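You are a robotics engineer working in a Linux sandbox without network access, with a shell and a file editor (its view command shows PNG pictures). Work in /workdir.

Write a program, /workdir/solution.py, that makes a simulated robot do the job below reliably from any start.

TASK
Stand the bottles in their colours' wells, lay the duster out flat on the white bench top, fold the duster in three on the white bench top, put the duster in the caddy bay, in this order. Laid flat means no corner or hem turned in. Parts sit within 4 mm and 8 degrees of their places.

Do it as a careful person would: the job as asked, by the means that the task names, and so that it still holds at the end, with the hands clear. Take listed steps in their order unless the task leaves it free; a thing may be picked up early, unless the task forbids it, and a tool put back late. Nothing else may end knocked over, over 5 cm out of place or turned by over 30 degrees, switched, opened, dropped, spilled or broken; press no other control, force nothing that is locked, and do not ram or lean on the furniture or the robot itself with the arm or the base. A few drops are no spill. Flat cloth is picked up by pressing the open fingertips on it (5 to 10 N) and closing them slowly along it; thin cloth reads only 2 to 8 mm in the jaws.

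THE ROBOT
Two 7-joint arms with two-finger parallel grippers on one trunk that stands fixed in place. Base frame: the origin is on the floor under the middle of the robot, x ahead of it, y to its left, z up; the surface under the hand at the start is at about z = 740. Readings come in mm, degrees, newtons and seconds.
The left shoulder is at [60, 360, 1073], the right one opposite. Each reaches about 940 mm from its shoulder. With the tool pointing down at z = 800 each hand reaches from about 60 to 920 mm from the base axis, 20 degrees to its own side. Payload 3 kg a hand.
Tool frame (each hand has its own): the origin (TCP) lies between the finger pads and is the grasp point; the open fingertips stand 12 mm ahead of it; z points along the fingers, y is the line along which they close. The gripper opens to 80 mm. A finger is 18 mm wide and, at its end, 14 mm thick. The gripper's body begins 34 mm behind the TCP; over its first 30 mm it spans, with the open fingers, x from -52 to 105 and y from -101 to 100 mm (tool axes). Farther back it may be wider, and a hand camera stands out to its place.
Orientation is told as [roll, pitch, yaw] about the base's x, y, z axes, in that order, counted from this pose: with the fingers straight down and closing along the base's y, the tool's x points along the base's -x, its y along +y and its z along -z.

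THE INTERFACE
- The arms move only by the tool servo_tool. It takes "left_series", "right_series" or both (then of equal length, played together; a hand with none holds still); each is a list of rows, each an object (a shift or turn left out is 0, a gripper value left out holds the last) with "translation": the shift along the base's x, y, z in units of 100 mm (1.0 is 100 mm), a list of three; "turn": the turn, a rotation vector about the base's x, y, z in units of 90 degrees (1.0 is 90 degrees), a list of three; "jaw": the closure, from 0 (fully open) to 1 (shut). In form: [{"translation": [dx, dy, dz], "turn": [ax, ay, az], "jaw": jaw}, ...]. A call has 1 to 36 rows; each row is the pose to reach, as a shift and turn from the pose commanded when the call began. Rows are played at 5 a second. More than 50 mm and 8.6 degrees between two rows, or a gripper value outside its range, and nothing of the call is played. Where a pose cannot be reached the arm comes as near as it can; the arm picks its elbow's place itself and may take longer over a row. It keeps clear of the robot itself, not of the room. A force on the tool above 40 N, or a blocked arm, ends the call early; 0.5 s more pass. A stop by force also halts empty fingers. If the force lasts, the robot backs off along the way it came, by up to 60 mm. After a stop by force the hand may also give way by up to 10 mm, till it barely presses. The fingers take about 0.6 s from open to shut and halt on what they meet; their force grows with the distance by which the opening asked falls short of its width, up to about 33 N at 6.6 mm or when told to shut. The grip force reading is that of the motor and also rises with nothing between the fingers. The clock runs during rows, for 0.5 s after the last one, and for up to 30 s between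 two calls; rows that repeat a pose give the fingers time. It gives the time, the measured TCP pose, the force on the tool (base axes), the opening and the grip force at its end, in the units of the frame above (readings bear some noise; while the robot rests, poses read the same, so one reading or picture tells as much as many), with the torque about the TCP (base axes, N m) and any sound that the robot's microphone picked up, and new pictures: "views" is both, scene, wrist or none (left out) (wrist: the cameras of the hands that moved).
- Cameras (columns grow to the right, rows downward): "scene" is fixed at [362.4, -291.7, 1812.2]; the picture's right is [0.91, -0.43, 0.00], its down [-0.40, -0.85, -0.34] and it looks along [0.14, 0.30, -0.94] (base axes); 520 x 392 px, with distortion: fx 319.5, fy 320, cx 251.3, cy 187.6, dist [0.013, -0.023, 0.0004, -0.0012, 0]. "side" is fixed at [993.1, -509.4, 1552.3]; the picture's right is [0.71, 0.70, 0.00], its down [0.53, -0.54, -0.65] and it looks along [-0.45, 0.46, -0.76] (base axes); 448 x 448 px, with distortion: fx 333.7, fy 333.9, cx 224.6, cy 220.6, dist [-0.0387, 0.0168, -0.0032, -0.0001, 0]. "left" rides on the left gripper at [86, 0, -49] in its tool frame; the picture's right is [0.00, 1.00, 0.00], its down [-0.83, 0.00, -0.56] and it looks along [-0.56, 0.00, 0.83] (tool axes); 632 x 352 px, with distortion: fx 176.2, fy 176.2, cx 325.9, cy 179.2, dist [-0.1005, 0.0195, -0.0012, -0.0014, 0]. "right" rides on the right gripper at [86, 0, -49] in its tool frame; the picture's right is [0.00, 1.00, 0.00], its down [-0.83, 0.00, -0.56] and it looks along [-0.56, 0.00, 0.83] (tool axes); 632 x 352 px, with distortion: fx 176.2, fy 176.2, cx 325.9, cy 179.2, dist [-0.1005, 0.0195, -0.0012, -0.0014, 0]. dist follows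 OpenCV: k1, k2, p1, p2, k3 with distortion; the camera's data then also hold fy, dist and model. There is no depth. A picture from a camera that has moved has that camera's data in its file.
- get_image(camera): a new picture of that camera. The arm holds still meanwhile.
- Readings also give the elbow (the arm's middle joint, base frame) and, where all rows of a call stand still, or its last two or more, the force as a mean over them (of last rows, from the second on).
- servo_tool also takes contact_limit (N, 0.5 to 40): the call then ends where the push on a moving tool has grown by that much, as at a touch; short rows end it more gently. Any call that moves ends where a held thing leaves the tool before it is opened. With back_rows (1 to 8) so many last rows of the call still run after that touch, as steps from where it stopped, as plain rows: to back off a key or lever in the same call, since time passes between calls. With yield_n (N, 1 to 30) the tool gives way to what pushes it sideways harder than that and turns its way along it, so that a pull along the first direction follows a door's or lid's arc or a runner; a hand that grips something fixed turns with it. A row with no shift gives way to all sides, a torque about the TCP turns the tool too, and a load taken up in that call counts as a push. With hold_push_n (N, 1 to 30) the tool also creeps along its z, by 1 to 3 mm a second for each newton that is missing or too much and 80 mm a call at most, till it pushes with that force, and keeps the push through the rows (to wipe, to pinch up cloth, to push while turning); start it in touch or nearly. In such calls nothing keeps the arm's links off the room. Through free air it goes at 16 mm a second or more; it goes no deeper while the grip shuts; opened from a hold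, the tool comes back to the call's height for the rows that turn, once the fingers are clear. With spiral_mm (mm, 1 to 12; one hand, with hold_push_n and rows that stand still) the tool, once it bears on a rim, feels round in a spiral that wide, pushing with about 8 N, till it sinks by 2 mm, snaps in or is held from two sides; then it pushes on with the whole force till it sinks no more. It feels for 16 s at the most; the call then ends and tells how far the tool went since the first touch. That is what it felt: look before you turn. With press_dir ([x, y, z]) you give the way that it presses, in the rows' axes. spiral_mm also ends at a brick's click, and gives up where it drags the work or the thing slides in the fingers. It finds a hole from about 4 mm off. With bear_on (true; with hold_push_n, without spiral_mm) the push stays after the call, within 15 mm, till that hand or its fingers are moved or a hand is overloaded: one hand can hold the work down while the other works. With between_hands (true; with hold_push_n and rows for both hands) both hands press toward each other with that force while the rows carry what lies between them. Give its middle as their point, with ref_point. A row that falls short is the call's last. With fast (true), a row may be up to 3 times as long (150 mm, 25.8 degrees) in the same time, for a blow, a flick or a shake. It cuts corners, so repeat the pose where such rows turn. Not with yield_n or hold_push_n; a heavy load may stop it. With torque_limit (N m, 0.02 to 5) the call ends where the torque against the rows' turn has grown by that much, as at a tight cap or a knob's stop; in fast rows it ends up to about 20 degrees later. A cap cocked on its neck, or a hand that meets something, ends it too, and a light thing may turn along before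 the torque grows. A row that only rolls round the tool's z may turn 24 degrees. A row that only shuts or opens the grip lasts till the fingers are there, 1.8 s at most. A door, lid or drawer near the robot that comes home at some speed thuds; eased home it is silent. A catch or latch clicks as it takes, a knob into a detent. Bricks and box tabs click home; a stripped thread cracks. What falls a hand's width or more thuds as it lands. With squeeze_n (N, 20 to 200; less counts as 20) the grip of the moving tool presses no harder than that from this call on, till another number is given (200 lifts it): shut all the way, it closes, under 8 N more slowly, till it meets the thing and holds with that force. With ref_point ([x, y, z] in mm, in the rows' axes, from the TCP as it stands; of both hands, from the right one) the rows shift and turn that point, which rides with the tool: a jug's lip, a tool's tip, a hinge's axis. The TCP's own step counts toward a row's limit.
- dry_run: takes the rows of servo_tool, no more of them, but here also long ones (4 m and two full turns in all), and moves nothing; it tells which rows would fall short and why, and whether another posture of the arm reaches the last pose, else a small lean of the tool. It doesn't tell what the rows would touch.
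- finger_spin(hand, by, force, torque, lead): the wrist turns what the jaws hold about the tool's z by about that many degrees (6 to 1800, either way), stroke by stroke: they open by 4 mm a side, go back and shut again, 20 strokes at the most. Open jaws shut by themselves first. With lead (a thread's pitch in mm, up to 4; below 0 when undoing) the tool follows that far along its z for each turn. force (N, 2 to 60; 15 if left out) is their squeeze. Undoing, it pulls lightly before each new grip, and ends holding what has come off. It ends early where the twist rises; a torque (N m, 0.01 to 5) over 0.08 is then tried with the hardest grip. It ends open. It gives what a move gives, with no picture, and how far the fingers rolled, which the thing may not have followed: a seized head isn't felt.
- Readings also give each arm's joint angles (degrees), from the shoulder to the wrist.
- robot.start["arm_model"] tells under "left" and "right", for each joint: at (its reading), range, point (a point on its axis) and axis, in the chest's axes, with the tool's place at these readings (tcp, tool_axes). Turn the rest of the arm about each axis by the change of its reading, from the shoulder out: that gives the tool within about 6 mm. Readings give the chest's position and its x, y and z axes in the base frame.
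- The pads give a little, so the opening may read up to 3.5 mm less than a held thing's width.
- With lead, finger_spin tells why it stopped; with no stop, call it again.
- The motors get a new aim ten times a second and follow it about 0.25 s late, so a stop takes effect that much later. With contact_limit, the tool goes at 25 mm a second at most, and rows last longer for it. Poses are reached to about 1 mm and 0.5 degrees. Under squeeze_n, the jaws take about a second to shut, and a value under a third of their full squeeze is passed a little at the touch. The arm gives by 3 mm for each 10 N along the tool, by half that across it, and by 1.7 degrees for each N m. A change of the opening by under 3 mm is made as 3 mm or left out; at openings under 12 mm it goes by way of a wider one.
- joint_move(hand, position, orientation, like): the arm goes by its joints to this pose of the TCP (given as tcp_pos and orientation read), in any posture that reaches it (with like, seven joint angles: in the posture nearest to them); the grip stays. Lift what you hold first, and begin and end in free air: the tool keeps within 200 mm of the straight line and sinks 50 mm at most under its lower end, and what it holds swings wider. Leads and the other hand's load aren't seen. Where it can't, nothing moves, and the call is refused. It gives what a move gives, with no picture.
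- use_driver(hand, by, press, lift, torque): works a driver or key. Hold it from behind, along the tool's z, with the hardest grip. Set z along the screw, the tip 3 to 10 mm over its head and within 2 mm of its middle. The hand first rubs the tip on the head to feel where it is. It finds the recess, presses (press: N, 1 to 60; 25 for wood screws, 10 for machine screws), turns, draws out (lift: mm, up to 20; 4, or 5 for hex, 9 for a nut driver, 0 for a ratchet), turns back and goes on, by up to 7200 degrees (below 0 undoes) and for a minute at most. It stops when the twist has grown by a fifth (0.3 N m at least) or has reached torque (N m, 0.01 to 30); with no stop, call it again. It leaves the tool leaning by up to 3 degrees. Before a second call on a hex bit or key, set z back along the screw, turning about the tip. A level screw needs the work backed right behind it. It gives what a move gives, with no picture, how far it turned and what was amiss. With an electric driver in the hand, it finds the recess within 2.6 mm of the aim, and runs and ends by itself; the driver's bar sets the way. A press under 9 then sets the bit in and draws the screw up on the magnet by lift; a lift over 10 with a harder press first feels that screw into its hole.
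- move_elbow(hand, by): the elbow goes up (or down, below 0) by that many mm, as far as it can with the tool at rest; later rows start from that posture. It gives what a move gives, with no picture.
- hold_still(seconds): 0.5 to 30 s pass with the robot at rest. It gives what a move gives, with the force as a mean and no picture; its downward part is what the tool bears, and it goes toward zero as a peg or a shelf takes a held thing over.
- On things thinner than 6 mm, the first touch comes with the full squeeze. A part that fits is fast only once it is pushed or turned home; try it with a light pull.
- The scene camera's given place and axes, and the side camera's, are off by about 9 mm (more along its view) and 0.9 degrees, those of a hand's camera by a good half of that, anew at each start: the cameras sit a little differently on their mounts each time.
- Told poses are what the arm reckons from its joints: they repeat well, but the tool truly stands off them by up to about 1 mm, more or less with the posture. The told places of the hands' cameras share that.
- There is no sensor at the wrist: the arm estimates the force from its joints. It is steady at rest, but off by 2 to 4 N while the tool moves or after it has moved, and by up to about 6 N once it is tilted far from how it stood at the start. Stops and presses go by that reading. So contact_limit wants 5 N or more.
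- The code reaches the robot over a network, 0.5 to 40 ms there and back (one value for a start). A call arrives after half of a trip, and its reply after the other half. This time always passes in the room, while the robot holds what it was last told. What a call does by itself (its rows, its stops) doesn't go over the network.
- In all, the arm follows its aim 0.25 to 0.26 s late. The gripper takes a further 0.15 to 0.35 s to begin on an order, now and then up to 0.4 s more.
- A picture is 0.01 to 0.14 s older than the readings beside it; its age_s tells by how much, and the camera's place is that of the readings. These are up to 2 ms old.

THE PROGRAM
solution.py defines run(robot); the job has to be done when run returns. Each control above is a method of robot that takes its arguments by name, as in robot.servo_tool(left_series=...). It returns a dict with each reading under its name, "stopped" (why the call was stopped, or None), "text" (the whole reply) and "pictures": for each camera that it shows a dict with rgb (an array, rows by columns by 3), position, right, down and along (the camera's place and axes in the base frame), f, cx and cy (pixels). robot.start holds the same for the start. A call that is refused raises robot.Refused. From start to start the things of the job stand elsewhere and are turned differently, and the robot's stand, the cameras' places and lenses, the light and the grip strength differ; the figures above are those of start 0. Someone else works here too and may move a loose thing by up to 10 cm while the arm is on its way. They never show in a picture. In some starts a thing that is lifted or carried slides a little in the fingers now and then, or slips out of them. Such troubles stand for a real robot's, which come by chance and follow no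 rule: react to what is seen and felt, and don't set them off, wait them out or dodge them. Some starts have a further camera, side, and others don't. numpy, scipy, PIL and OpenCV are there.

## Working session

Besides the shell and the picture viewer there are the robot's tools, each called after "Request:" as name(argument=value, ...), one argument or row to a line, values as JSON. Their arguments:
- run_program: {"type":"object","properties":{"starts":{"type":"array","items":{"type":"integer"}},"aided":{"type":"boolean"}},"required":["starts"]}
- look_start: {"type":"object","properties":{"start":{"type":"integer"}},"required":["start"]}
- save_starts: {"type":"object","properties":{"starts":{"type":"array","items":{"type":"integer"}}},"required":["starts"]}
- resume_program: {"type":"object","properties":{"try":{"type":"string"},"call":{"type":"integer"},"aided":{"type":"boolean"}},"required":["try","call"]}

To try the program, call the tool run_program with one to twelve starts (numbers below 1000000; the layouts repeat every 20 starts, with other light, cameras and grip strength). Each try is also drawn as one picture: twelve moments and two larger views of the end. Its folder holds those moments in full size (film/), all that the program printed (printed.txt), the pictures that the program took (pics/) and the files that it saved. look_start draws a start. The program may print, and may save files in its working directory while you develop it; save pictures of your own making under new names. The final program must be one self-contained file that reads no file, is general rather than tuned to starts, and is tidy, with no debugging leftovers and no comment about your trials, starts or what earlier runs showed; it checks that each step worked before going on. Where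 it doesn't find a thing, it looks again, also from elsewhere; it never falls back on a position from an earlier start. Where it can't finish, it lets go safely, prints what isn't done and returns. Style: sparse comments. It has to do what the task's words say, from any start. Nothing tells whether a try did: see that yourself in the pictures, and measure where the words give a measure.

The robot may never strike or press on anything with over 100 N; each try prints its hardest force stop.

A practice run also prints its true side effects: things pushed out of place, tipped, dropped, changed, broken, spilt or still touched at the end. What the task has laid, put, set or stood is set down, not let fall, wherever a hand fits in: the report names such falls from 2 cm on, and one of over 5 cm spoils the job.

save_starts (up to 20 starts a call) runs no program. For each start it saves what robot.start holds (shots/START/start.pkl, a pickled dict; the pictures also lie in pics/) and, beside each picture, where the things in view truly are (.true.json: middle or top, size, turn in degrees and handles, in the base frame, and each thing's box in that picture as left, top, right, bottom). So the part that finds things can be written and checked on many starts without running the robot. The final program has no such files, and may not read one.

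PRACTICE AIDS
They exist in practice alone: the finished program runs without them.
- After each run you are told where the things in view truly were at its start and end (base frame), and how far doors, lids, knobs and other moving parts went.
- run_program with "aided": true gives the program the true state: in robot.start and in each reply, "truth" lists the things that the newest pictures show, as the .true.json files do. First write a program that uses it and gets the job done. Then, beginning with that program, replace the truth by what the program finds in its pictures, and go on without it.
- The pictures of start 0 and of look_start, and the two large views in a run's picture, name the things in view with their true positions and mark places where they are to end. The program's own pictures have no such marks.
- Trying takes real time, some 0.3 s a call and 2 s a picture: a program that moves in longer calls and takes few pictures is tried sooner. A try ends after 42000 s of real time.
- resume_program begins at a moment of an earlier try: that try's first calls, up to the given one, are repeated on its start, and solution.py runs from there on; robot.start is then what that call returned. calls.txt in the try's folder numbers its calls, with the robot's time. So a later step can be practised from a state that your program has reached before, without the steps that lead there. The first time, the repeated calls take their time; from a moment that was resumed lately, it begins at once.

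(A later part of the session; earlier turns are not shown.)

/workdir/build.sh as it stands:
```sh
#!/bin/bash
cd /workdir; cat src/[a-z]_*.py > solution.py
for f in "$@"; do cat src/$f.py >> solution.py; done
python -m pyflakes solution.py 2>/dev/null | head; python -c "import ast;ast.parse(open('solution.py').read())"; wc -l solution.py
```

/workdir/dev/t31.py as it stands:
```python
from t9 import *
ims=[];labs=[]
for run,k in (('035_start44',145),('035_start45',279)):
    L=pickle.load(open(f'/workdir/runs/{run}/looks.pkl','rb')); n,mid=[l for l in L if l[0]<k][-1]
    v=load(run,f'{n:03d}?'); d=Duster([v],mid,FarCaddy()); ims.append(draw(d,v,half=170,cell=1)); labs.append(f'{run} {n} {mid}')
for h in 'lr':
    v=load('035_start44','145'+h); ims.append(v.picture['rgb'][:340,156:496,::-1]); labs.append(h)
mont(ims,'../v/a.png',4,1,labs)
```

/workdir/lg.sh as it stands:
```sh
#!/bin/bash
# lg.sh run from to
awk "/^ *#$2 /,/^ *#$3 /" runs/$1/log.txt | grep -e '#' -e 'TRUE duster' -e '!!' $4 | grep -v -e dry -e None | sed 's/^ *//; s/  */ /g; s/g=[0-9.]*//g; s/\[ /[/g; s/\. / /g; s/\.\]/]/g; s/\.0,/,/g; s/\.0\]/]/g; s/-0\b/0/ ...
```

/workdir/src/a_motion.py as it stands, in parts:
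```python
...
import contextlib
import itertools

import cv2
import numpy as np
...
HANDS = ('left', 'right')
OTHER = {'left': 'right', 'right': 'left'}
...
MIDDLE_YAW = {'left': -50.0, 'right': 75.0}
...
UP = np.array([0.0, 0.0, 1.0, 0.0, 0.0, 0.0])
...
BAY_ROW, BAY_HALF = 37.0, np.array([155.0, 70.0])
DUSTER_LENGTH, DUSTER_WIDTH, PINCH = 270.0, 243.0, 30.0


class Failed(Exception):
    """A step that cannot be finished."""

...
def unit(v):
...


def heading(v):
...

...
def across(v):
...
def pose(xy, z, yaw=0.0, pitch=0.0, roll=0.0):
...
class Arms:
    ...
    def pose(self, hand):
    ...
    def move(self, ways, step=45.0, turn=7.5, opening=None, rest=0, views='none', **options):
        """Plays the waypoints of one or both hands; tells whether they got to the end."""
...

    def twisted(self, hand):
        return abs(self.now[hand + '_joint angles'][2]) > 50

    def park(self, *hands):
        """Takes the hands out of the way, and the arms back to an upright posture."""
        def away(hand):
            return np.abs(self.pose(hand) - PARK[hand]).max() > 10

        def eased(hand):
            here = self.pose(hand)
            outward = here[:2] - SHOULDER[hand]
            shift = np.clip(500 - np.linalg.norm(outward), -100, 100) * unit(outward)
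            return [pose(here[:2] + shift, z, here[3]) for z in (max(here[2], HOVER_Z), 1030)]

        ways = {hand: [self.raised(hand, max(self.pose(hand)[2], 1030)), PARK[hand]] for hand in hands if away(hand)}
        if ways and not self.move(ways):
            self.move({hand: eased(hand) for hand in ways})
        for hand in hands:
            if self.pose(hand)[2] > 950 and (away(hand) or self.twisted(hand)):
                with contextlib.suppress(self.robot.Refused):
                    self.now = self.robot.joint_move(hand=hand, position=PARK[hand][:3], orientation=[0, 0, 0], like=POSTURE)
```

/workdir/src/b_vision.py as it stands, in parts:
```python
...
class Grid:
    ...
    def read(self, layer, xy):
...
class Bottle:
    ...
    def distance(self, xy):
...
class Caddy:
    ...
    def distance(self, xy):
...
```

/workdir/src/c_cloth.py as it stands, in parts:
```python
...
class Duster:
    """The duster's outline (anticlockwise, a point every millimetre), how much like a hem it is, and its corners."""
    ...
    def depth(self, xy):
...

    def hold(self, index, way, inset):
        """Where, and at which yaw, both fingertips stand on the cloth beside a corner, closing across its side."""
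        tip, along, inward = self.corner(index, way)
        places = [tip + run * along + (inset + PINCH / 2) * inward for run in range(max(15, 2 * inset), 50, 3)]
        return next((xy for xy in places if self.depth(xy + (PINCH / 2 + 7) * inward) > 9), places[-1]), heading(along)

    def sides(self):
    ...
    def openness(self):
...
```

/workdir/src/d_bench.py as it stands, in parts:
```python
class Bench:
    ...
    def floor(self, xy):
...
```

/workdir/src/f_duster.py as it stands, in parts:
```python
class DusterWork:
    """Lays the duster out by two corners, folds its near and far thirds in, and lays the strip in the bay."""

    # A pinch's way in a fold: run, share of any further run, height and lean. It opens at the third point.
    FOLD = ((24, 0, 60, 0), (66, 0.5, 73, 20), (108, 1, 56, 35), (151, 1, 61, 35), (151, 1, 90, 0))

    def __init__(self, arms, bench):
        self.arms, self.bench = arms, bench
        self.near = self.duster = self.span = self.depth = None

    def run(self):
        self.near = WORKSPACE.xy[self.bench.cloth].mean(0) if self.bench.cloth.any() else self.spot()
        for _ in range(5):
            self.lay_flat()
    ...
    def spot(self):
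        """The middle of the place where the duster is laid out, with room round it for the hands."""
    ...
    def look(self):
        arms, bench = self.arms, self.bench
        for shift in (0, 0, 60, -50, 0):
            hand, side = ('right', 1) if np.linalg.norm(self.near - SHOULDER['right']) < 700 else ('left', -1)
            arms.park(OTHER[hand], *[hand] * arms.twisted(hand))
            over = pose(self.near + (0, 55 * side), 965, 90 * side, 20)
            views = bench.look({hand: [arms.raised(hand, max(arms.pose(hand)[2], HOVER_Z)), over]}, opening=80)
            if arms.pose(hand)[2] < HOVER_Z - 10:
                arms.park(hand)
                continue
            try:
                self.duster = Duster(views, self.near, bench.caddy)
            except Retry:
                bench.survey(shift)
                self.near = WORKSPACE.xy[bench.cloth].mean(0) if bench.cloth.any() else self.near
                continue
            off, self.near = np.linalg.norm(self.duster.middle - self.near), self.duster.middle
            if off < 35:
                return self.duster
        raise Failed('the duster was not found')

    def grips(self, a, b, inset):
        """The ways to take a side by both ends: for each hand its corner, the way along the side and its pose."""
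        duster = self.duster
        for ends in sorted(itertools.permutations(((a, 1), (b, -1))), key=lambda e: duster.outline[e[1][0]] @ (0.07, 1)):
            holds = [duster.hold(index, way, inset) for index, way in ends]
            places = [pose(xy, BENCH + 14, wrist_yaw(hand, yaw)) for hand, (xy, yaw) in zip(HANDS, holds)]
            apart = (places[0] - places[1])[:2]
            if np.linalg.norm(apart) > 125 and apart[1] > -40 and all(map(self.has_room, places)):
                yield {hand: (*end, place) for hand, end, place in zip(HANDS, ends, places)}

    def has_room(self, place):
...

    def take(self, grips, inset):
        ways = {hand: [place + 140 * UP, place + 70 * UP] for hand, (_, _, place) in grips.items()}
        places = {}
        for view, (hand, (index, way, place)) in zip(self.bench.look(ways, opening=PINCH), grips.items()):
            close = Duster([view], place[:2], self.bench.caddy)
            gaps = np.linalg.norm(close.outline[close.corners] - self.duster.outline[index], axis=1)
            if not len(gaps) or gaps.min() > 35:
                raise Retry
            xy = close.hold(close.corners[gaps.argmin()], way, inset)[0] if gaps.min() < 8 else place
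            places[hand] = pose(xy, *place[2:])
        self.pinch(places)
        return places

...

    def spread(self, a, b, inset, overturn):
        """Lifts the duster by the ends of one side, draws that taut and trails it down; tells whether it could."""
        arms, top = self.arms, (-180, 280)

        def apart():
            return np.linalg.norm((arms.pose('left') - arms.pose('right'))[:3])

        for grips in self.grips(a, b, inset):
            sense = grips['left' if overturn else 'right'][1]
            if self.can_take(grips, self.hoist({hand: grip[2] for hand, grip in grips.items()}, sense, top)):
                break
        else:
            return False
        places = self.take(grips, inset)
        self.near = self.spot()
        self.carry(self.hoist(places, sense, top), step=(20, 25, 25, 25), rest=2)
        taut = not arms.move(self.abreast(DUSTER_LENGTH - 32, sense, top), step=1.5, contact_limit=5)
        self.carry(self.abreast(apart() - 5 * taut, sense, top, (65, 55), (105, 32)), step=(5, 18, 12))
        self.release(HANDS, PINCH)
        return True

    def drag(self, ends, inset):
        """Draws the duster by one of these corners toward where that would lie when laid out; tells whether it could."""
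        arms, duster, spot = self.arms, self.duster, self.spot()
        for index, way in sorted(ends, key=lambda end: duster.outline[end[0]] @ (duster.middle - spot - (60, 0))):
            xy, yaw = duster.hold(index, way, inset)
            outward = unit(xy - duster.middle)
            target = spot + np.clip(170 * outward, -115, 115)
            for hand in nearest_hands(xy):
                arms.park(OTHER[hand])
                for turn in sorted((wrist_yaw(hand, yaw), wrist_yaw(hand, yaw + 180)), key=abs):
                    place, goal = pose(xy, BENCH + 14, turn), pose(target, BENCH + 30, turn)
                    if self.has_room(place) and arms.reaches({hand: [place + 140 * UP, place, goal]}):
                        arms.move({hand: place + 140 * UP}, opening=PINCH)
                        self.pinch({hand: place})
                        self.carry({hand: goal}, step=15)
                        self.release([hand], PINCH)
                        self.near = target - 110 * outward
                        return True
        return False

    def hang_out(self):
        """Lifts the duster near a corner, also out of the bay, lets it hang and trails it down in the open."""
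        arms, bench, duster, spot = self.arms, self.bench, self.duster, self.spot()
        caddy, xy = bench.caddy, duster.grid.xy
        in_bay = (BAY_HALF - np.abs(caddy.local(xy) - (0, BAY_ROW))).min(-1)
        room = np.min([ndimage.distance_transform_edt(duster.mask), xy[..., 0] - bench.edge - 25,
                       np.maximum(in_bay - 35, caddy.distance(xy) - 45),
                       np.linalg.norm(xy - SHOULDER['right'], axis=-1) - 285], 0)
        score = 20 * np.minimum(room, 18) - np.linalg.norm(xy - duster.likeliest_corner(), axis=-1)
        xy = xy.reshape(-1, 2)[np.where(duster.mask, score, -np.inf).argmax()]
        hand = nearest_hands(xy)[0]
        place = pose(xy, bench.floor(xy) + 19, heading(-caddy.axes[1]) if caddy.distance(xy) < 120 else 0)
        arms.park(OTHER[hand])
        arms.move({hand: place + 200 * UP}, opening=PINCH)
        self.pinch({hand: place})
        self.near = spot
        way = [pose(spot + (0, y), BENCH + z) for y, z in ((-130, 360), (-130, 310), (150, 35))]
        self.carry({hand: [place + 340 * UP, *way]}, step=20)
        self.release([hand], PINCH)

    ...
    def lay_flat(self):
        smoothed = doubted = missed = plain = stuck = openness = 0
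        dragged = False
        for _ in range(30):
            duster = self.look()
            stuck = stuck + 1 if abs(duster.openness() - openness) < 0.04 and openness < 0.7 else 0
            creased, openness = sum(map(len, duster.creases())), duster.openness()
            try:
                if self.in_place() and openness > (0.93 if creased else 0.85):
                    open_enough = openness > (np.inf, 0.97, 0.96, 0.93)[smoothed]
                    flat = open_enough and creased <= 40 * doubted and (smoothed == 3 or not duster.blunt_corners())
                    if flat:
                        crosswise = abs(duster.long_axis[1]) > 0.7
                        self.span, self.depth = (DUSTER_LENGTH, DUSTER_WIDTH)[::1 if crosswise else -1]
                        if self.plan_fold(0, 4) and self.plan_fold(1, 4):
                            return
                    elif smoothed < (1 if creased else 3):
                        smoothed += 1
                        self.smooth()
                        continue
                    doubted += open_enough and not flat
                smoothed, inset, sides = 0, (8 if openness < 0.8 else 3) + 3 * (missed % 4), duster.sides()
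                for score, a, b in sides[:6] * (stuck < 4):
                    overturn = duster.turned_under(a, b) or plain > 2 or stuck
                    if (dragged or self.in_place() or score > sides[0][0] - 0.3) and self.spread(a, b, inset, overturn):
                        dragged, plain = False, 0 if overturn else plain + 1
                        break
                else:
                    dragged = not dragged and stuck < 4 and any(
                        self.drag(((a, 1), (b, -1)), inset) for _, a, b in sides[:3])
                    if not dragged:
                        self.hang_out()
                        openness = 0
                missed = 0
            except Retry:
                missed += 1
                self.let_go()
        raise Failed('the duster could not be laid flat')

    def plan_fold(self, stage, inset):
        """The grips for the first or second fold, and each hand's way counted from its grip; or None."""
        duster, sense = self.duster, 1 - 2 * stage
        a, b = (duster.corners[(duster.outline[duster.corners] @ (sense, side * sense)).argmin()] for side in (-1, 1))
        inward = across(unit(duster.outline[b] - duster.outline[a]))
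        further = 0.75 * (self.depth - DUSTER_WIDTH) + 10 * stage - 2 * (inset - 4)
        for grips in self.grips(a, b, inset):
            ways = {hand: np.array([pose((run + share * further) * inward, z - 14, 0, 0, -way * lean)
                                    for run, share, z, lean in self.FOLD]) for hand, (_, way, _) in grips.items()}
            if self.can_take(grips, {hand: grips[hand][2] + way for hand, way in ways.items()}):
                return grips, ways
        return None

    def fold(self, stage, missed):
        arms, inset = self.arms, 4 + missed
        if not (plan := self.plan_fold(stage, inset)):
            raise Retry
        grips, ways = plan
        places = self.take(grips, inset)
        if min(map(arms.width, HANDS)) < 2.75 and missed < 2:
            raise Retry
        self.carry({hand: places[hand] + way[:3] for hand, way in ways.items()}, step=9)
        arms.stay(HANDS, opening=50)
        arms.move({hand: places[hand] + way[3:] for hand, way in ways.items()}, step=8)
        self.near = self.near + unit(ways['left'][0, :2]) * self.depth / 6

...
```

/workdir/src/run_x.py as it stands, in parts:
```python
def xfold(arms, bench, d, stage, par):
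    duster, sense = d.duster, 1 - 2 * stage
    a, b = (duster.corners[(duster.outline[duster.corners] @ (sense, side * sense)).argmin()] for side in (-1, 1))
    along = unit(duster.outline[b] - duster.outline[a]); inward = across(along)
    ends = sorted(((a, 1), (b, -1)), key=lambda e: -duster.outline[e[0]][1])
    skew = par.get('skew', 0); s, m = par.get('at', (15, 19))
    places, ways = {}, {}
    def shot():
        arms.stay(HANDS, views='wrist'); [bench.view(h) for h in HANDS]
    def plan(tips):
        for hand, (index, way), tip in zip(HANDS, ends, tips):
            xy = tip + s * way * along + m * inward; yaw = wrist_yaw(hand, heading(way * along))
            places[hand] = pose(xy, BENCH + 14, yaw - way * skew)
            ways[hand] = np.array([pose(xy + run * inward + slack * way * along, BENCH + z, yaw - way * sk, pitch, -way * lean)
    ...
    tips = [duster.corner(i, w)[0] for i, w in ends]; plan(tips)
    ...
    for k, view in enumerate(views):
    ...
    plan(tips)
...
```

View /workdir/v/a.png

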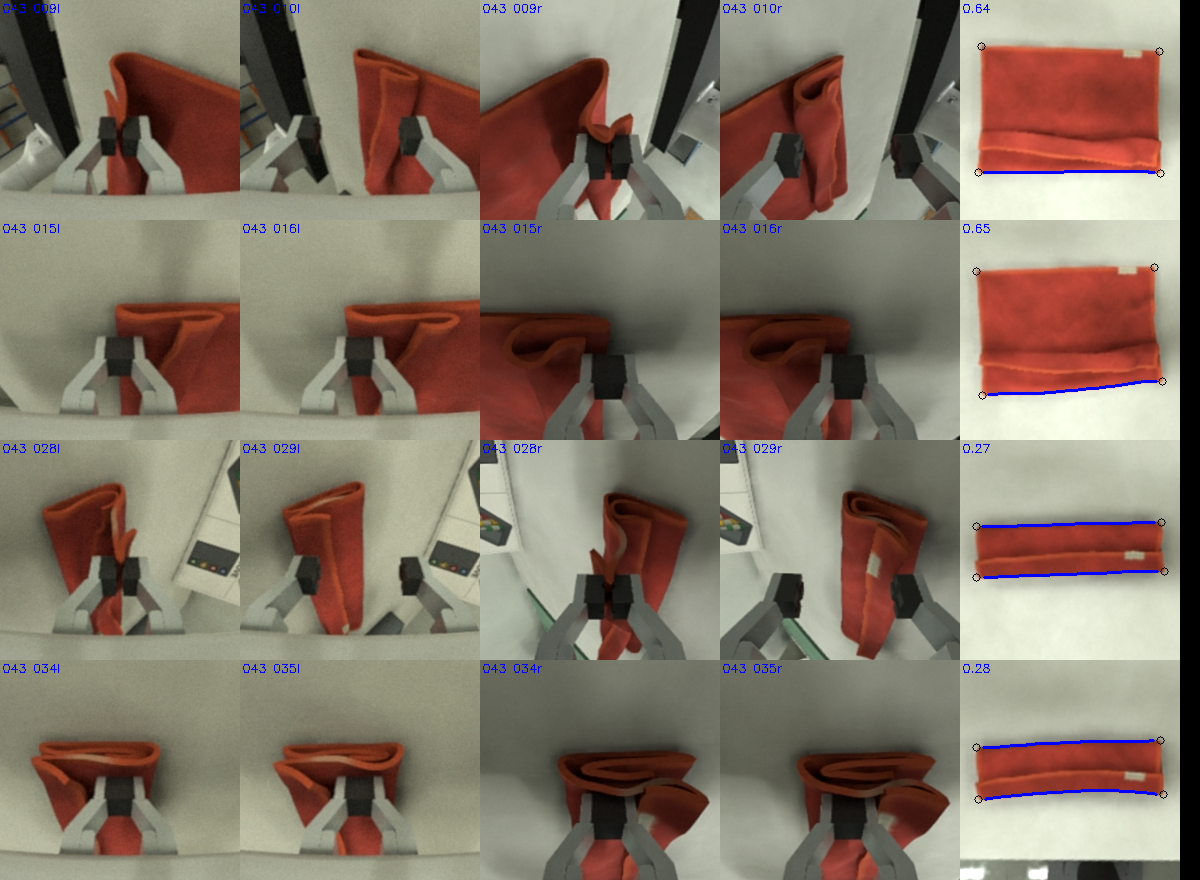

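```bash
cd /workdir; ./lg.sh 035_start45 280 286; cd dev; rm ../v/a.png; sed -i "s/',145),/',147),/; s/',279))/',281))/; s/'145'+h/'147'+h/" t31.py; python t31.py
```

```text
#280 t=667.6 r21 [518.9 -90.4 960.1][-61 3 0] F[-1 -1 0] w=30.0 q3=19 
#281 t=669.0 r4 [521.5 -119.8 959 ][-90 0 0] F[-2 -2 -1] w=30.0 q3=16 
#282 t=671.7 r11 [521.1 -119.2 767.1][-90 0 0] F[1 -1 -1] w=30.0 q3=-8 
#283 t=673.5 r6 [521.5 -118.5 757.1][-90 0 0] F[-2 -1 7] w=30.0 q3=-7 
#284 t=679.0 r1 [523.3 -118.3 757.3][-90 0 1] F[1 -2 8] w=1.5 q3=-8 
#285 t=680.0 r2 [520.9 -119.4 764.6][-90 0 0] F[-1 -2 -1] w=0.7 q3=-10 
!! Retry in carry:1225 call 285
#286 t=681.3 r1 [520.8 -119.2 764.6][-90 0 0] F[0 -3 0] w=40.0 q3=-10 
```

View /workdir/v/a.png

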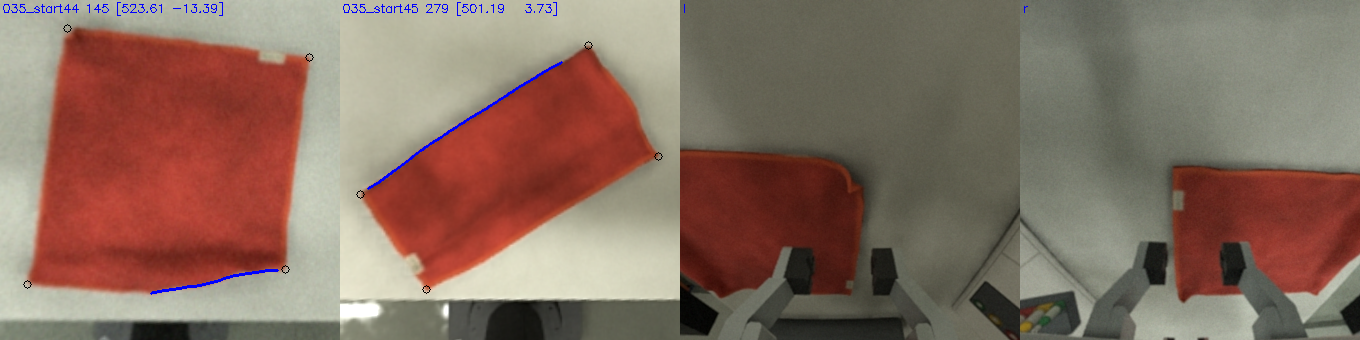

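```bash
cd /workdir; for r in runs/03[35]_*; do echo -n "${r:5:3}_${r:14}: "; grep -o "STOW L[0-9]* [0-9x]*\|BAY [^;]*;" $r/printed.txt | sed 's/BAY //; s/\.\([] ]\)/\1/g; s/  */ /g; s/\[ /[/g; s/STOW L[0-9]* //' | tr '\n' ' '; echo; done
```

```text
033_43: 292x88 [-3 10] [-7 9] 268x88 a7 0.34; [-1 1] [-5 0] 270x89 a3 0.34; 
033_44: 288x81 [-8 -25] [-8 -24] 269x92 a169 0.33; [1 -0] [-1 -1] 267x90 a0 0.33; 
033_47: 291x83 [-1 -12] [-6 -15] 266x95 a176 0.35; [0 -6] [-6 -11] 266x95 a175 0.36; [0 -5] [-6 -11] 266x95 a174 0.36; [-0 -3] [-7 -8] 267x96 a175 0.36; 
033_48: 268x88 [-26 -13] [-26 -19] 255x106 a172 0.35; [-7 -4] [-7 -9] 253x105 a177 0.37; [-0 0] [-1 -5] 253x105 a180 0.37; 
033_49: 290x86 [-5 -15] [-10 -19] 275x91 a171 0.33; [-4 -14] [-10 -18] 275x89 a171 0.34; [-1 -2] [-5 -7] 274x87 a178 0.34; 
033_50: 292x83 [-3 5] [-3 3] 267x88 a4 0.33; [-1 3] [-1 -0] 267x88 a1 0.33; 
033_51: 292x82 [-7 -2] [-8 -4] 254x81 a179 0.3; [-0 -1] [-1 -2] 253x82 a179 0.3; 
033_53: 269x85 [-5 -12] [-16 -8] 278x109 a177 0.34; [-2 -2] [-6 -7] 251x101 a174 0.35; [-2 -1] [-5 -6] 253x103 a176 0.35; 
033_55: 288x87 [-4 -2] [-6 -2] 272x95 a4 0.34; [-4 -2] [-5 -3] 272x94 a4 0.34; [-2 -2] [-4 -2] 273x93 a3 0.34; 
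033_56: 289x85 [-13 11] [-11 5] 260x90 a2 0.32; [1 3] [0 -3] 259x91 a0 0.32; [1 -1] [-0 -4] 258x93 a1 0.33; 
033_58: 269x95 [-27 -2] [-37 8] 370x122 a3 0.32; 
033_59: 
035_42: 280x92 [11 -10] [4 -14] 257x107 a174 0.34; [0 -4] [-6 -7] 258x112 a1 0.35; 
035_43: 285x88 [-2 0] [-4 0] 273x91 a5 0.34; [-3 -0] [-5 -0] 273x92 a5 0.34; [1 -1] [-1 0] 274x91 a2 0.34; 
035_44: 272x87 [-7 9] [-9 8] 250x88 a3 0.31; [-0 -1] [-2 -1] 250x87 a0 0.31; 
035_45: 
035_48: 284x85 [-6 10] [-12 4] 263x89 a2 0.33; [-2 3] [-7 -2] 265x90 a179 0.33; [-0 2] [-7 -4] 265x89 a179 0.33; 
035_51: 287x91 [-9 1] [-9 -6] 269x96 a179 0.36; [-3 -0] [-3 -7] 270x96 a0 0.36; [-0 -0] [-0 -8] 271x95 a0 0.37; 
035_52: 286x87 [-4 -22] [-5 -22] 273x92 a175 0.34; [-0 -5] [-2 -5] 273x89 a3 0.34; [0 -1] [-2 -2] 273x88 a1 0.33; 
035_53: 272x99 [-11 -14] [-14 -23] 259x106 a175 0.37; [-3 -8] [-7 -18] 257x109 a173 0.37; [-2 -7] [-7 -17] 257x109 a173 0.37; [-1 -6] [-6 -17] 257x109 a173 0.37; 
035_54: 289x88 [-4 -6] [-8 -5] 277x91 a1 0.35; [-4 -5] [-8 -4] 279x92 a1 0.36; [-2 -3] [-6 -3] 280x92 a1 0.36; [0 -0] [-3 0] 280x92 a0 0.35; 
035_57: 289x87 [-10 -10] [-14 -13] 270x89 a177 0.34; [-4 -7] [-9 -10] 264x89 a175 0.34; [-3 -6] [-8 -9] 263x89 a175 0.34; [-1 -0] [-5 -4] 265x89 a180 0.34; 
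035_58: 284x90 [-11 21] [-9 11] 254x97 a4 0.34; [0 4] [-1 -4] 258x98 a178 0.35; [1 -0] [-0 -7] 257x99 a180 0.35; 
035_59: 289x85 [-12 -12] [-14 -14] 266x84 a172 0.3; [-1 -0] [-1 -3] 262x84 a0 0.32; 
```

```bash
cd /workdir; cp -r src src_035; python - <<'EOF'
import re
def sub(f, pairs):
    s=open(f).read()
    for a,b in pairs:
        assert s.count(a)==1,(a,s.count(a))
        s=s.replace(a,b)
    open(f,'w').write(s)
sub('src/a_motion.py',[
('import itertools\n','import itertools\nfrom collections import namedtuple\n'),
('''DUSTER_LENGTH, DUSTER_WIDTH, PINCH = 270.0, 243.0, 30.0
''','''DUSTER_LENGTH, DUSTER_WIDTH, PINCH = 270.0, 243.0, 30.0

# A pinch beside a corner: how far along the side, how much cloth lies under the outer finger, and the opening.
Bite = namedtuple('Bite', 'run inset opening')
'''),
('''    def twisted(self, hand):
        return abs(self.now[hand + '_joint angles'][2]) > 50
''','''    def twist(self, hand):
        return abs(self.now[hand + '_joint angles'][2])
'''),
('(away(hand) or self.twisted(hand))','(away(hand) or self.twist(hand) > 35)'),
])
sub('src/c_cloth.py',[
('def hold(self, index, way, inset):','def hold(self, index, way, bite):'),
('''        places = [tip + run * along + (inset + PINCH / 2) * inward for run in range(max(15, 2 * inset), 50, 3)]
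        return next((xy for xy in places if self.depth(xy + (PINCH / 2 + 7) * inward) > 9), places[-1]), heading(along)
''','''        places = [tip + run * along + (bite.inset + bite.opening / 2) * inward for run in range(bite.run, 50, 3)]
        on_cloth = (xy for xy in places if self.depth(xy + (bite.opening / 2 + 7) * inward) > 9)
        return next(on_cloth, places[-1]), heading(along)
'''),
])
sub('src/f_duster.py',[
('''    # A pinch's way in a fold: run, share of any further run, height and lean. It opens at the third point.
    FOLD = ((24, 0, 60, 0), (66, 0.5, 73, 20), (108, 1, 56, 35), (151, 1, 61, 35), (151, 1, 90, 0))
''','''    # A pinch's way in a fold: run, rise, share of a longer flap's extra way, lean and slack in the hem.
    # It opens at the third point, where the flap slants steeply and its slack hem can spring open.
    FOLD = ((22, 46, 0, 0, 10), (56, 58, 0.5, 20, 14), (95, 47, 1, 42, 4), (135, 51, 1, 42, 4), (135, 78, 1, 0, 4))
'''),
('*[hand] * arms.twisted(hand)','*[hand] * (arms.twist(hand) > 50)'),
('def grips(self, a, b, inset):','def grips(self, a, b, bite):'),
('duster.hold(index, way, inset) for','duster.hold(index, way, bite) for'),
('''    def take(self, grips, inset):
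        ways = {hand: [place + 140 * UP, place + 70 * UP] for hand, (_, _, place) in grips.items()}
        places = {}
        for view, (hand, (index, way, place)) in zip(self.bench.look(ways, opening=PINCH), grips.items()):
            close = Duster([view], place[:2], self.bench.caddy)
            gaps = np.linalg.norm(close.outline[close.corners] - self.duster.outline[index], axis=1)
            if not len(gaps) or gaps.min() > 35:
                raise Retry
            xy = close.hold(close.corners[gaps.argmin()], way, inset)[0] if gaps.min() < 8 else place
            places[hand] = pose(xy, *place[2:])
''','''    def take(self, grips, bite):
        ways = {hand: [place + 140 * UP, place + 70 * UP] for hand, (_, _, place) in grips.items()}
        places = {}
        for view, (hand, (index, way, place)) in zip(self.bench.look(ways, opening=bite.opening), grips.items()):
            close = Duster([view], place[:2], self.bench.caddy)
            gaps = np.linalg.norm(close.outline - self.duster.outline[index], axis=1)
            if gaps.min() > 22:
                raise Retry
            xy = next((close.hold(corner, way, bite)[0] for corner in close.corners if gaps[corner] < 8), place)
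            places[hand] = pose(xy, *place[2:])
'''),
('def spread(self, a, b, inset, overturn):','def spread(self, a, b, bite, overturn):'),
('''        for grips in self.grips(a, b, inset):
            sense''','''        for grips in self.grips(a, b, bite):
            sense'''),
('''        places = self.take(grips, inset)
        self.near = self.spot()''','''        places = self.take(grips, bite)
        self.near = self.spot()'''),
('def drag(self, ends, inset):','def drag(self, ends, bite):'),
('xy, yaw = duster.hold(index, way, inset)','xy, yaw = duster.hold(index, way, bite)'),
('''place + 140 * UP}, opening=PINCH)
                        self.pinch''','''place + 140 * UP}, opening=bite.opening)
                        self.pinch'''),
('def hang_out(self):','def hang_out(self, missed):'),
('np.minimum(room, 18)','np.minimum(room, 20 + 4 * missed)'),
('''        place = pose(xy, bench.floor(xy) + 19, heading(-caddy.axes[1]) if caddy.distance(xy) < 120 else 0)
        arms.park(OTHER[hand])
        arms.move({hand: place + 200 * UP}, opening=PINCH)
''','''        place = pose(xy, bench.floor(xy) + 19, (0, 90, 45, -45)[missed % 4] * np.sign(MIDDLE_YAW[hand]))
        if not self.has_room(place):
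            place[3] = heading(-caddy.axes[1])
        arms.park(OTHER[hand])
        arms.move({hand: place + 200 * UP}, opening=min(40 + 10 * missed, 70))
'''),
('if abs(duster.openness() - openness) < 0.04 and openness < 0.7 else 0','if abs(duster.openness() - openness) < 0.04 and (openness < 0.7 or missed) else 0'),
('self.plan_fold(0, 4) and self.plan_fold(1, 4)','all(self.plan_fold(stage, Bite(15, 3, PINCH)) for stage in (0, 1))'),
('''                smoothed, inset, sides = 0, (8 if openness < 0.8 else 3) + 3 * (missed % 4), duster.sides()
''','''                inset = (8 if openness < 0.8 else 3) + 3 * (missed % 4)
                bite = Bite(max(15, 2 * inset), inset, PINCH + 6 * (missed % 4))
                smoothed, sides = 0, duster.sides()[missed // 2:]
'''),
('self.spread(a, b, inset, overturn)','self.spread(a, b, bite, overturn)'),
('self.drag(((a, 1), (b, -1)), inset)','self.drag(((a, 1), (b, -1)), bite)'),
('self.hang_out()','self.hang_out(missed)'),
('def plan_fold(self, stage, inset):','def plan_fold(self, stage, bite):'),
('''        inward = across(unit(duster.outline[b] - duster.outline[a]))
        further = 0.75 * (self.depth - DUSTER_WIDTH) + 10 * stage - 2 * (inset - 4)
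        for grips in self.grips(a, b, inset):
            ways = {hand: np.array([pose((run + share * further) * inward, z - 14, 0, 0, -way * lean)
                                    for run, share, z, lean in self.FOLD]) for hand, (_, way, _) in grips.items()}
''','''        along = unit(duster.outline[b] - duster.outline[a])
        extra = 0.48 * (self.depth - DUSTER_WIDTH) + 18 * stage
        for grips in self.grips(a, b, bite):
            ways = {hand: np.array([
                pose((run + share * extra) * across(along) + way * slack * along, rise + share * extra / 2, 0, 0, -way * lean)
                for run, rise, share, lean, slack in self.FOLD]) for hand, (_, way, _) in grips.items()}
'''),
('''        arms, inset = self.arms, 4 + missed
        if not (plan := self.plan_fold(stage, inset)):''','''        arms, bite = self.arms, Bite(15 + 4 * missed, 3, PINCH)
        if not (plan := self.plan_fold(stage, bite)):'''),
('''        places = self.take(grips, inset)
        if min(map(arms.width, HANDS)) < 2.75 and missed < 2:
            raise Retry
''','''        places = self.take(grips, bite)
'''),
("unit(ways['left'][0, :2])","unit(ways['left'][-1, :2])"),
])
EOF
grep -n "twisted" src/*.py; grep -n "overturn = " src/f_duster.py; sed -n 1,60p src/e_bottles.py
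```

```text
289:                    overturn = duster.turned_under(a, b) or plain > 2 or stuck


class BottleWork:
    """Takes the bottles by their caps and stands them in their wells."""

    def __init__(self, arms, bench):
        self.arms, self.bench = arms, bench

    def seated(self, colour):
        bottle = self.bench.bottles[colour]
        return bool(bottle and bottle.upright() and bottle.at(0)[2] < CADDY_FLOOR + 12
                    and np.linalg.norm(bottle.at(40)[:2] - self.bench.caddy.well(colour)) < 14)

    def run(self):
        bench, tries = self.bench, dict.fromkeys(HUES, 0)
        while waiting := [colour for colour in HUES if not self.seated(colour) and tries[colour] < 15]:
            seen = [bench.bottles[colour] for colour in waiting if bench.bottles[colour]]
            if len(seen) < len(waiting):
                lost = next(colour for colour in waiting if not bench.bottles[colour])
                tries[lost] += 5
                bench.survey(60 if tries[lost] % 2 else -50)
                continue
            bottle = min(seen, key=lambda b: (b.upright(), np.linalg.norm(b.cap[:2] - SHOULDER['right'])))
            tries[bottle.colour] += 1
            try:
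                self.advance(bottle)
                if not all(map(self.seated, HUES)):
                    continue
            except Retry:
                self.let_go()
            bench.survey()
        if waiting := [colour for colour in HUES if not self.seated(colour)]:
            raise Failed('not in its well: ' + ', '.join(waiting))

    def advance(self, bottle):
        """Brings a bottle one step on: onto its foot, within the right hand's reach, or into its well."""
        arms, bench, colour = self.arms, self.bench, bottle.colour
        if not bottle.upright():
            return self.stand_up(bottle)
        well, yaw = bench.caddy.well(colour), self.free_yaw(bottle)
        if np.linalg.norm(bottle.cap[:2] - SHOULDER['right']) < 765:
            arms.park('left')
            for pitch in (0, 8, 16, -12, 24):
                over_well = [pose(well, z, 0, pitch) for z in (HOVER_Z + 20, CADDY_FLOOR + CAP_HEIGHT)]
                if arms.reaches({'right': self.approach('right', bottle.cap, yaw, pitch) + over_well}):
                    if self.pick('right', bottle, yaw, pitch):
                        self.insert(colour)
                    return None
        return self.relay(bottle, bench.free_spot(bottle.cap[:2], 75, HANDS, colour, reach=700))

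    def relay(self, bottle, spot):
        yaw = self.free_yaw(bottle)
        for hand in nearest_hands(bottle.cap):
            self.arms.park(OTHER[hand])
            for pitch in (0, -12, 12, -24, 24, -36):
                ends = [pose(xy, bottle.cap[2], yaw, pitch) for xy in (bottle.cap, spot)]
                if self.arms.reaches({hand: self.approach(hand, bottle.cap, yaw, pitch) + ends}):
                    if self.pick(hand, bottle, yaw, pitch):
                        self.set_down(hand, self.carry(hand, bottle.colour, spot, yaw))
                    return
```

```bash
cd /workdir; python - <<'EOF'
s=open('src/f_duster.py').read()
s=s.replace('or plain > 2 or stuck\n','or plain > 2 or stuck > missed\n').replace('self.hang_out(missed)','self.hang_out(missed % 4)').replace('(0, 90, 45, -45)[missed % 4]','(0, 90, 45, -45)[missed]').replace('min(40 + 10 * missed, 70)','40 + 10 * missed')
open('src/f_duster.py','w').write(s)
EOF
sed -i 's/k{ks}/k{list(map(int,ks))}/' dev/t30.py; ./build.sh debug run_all
```

```text
1595 solution.py
```

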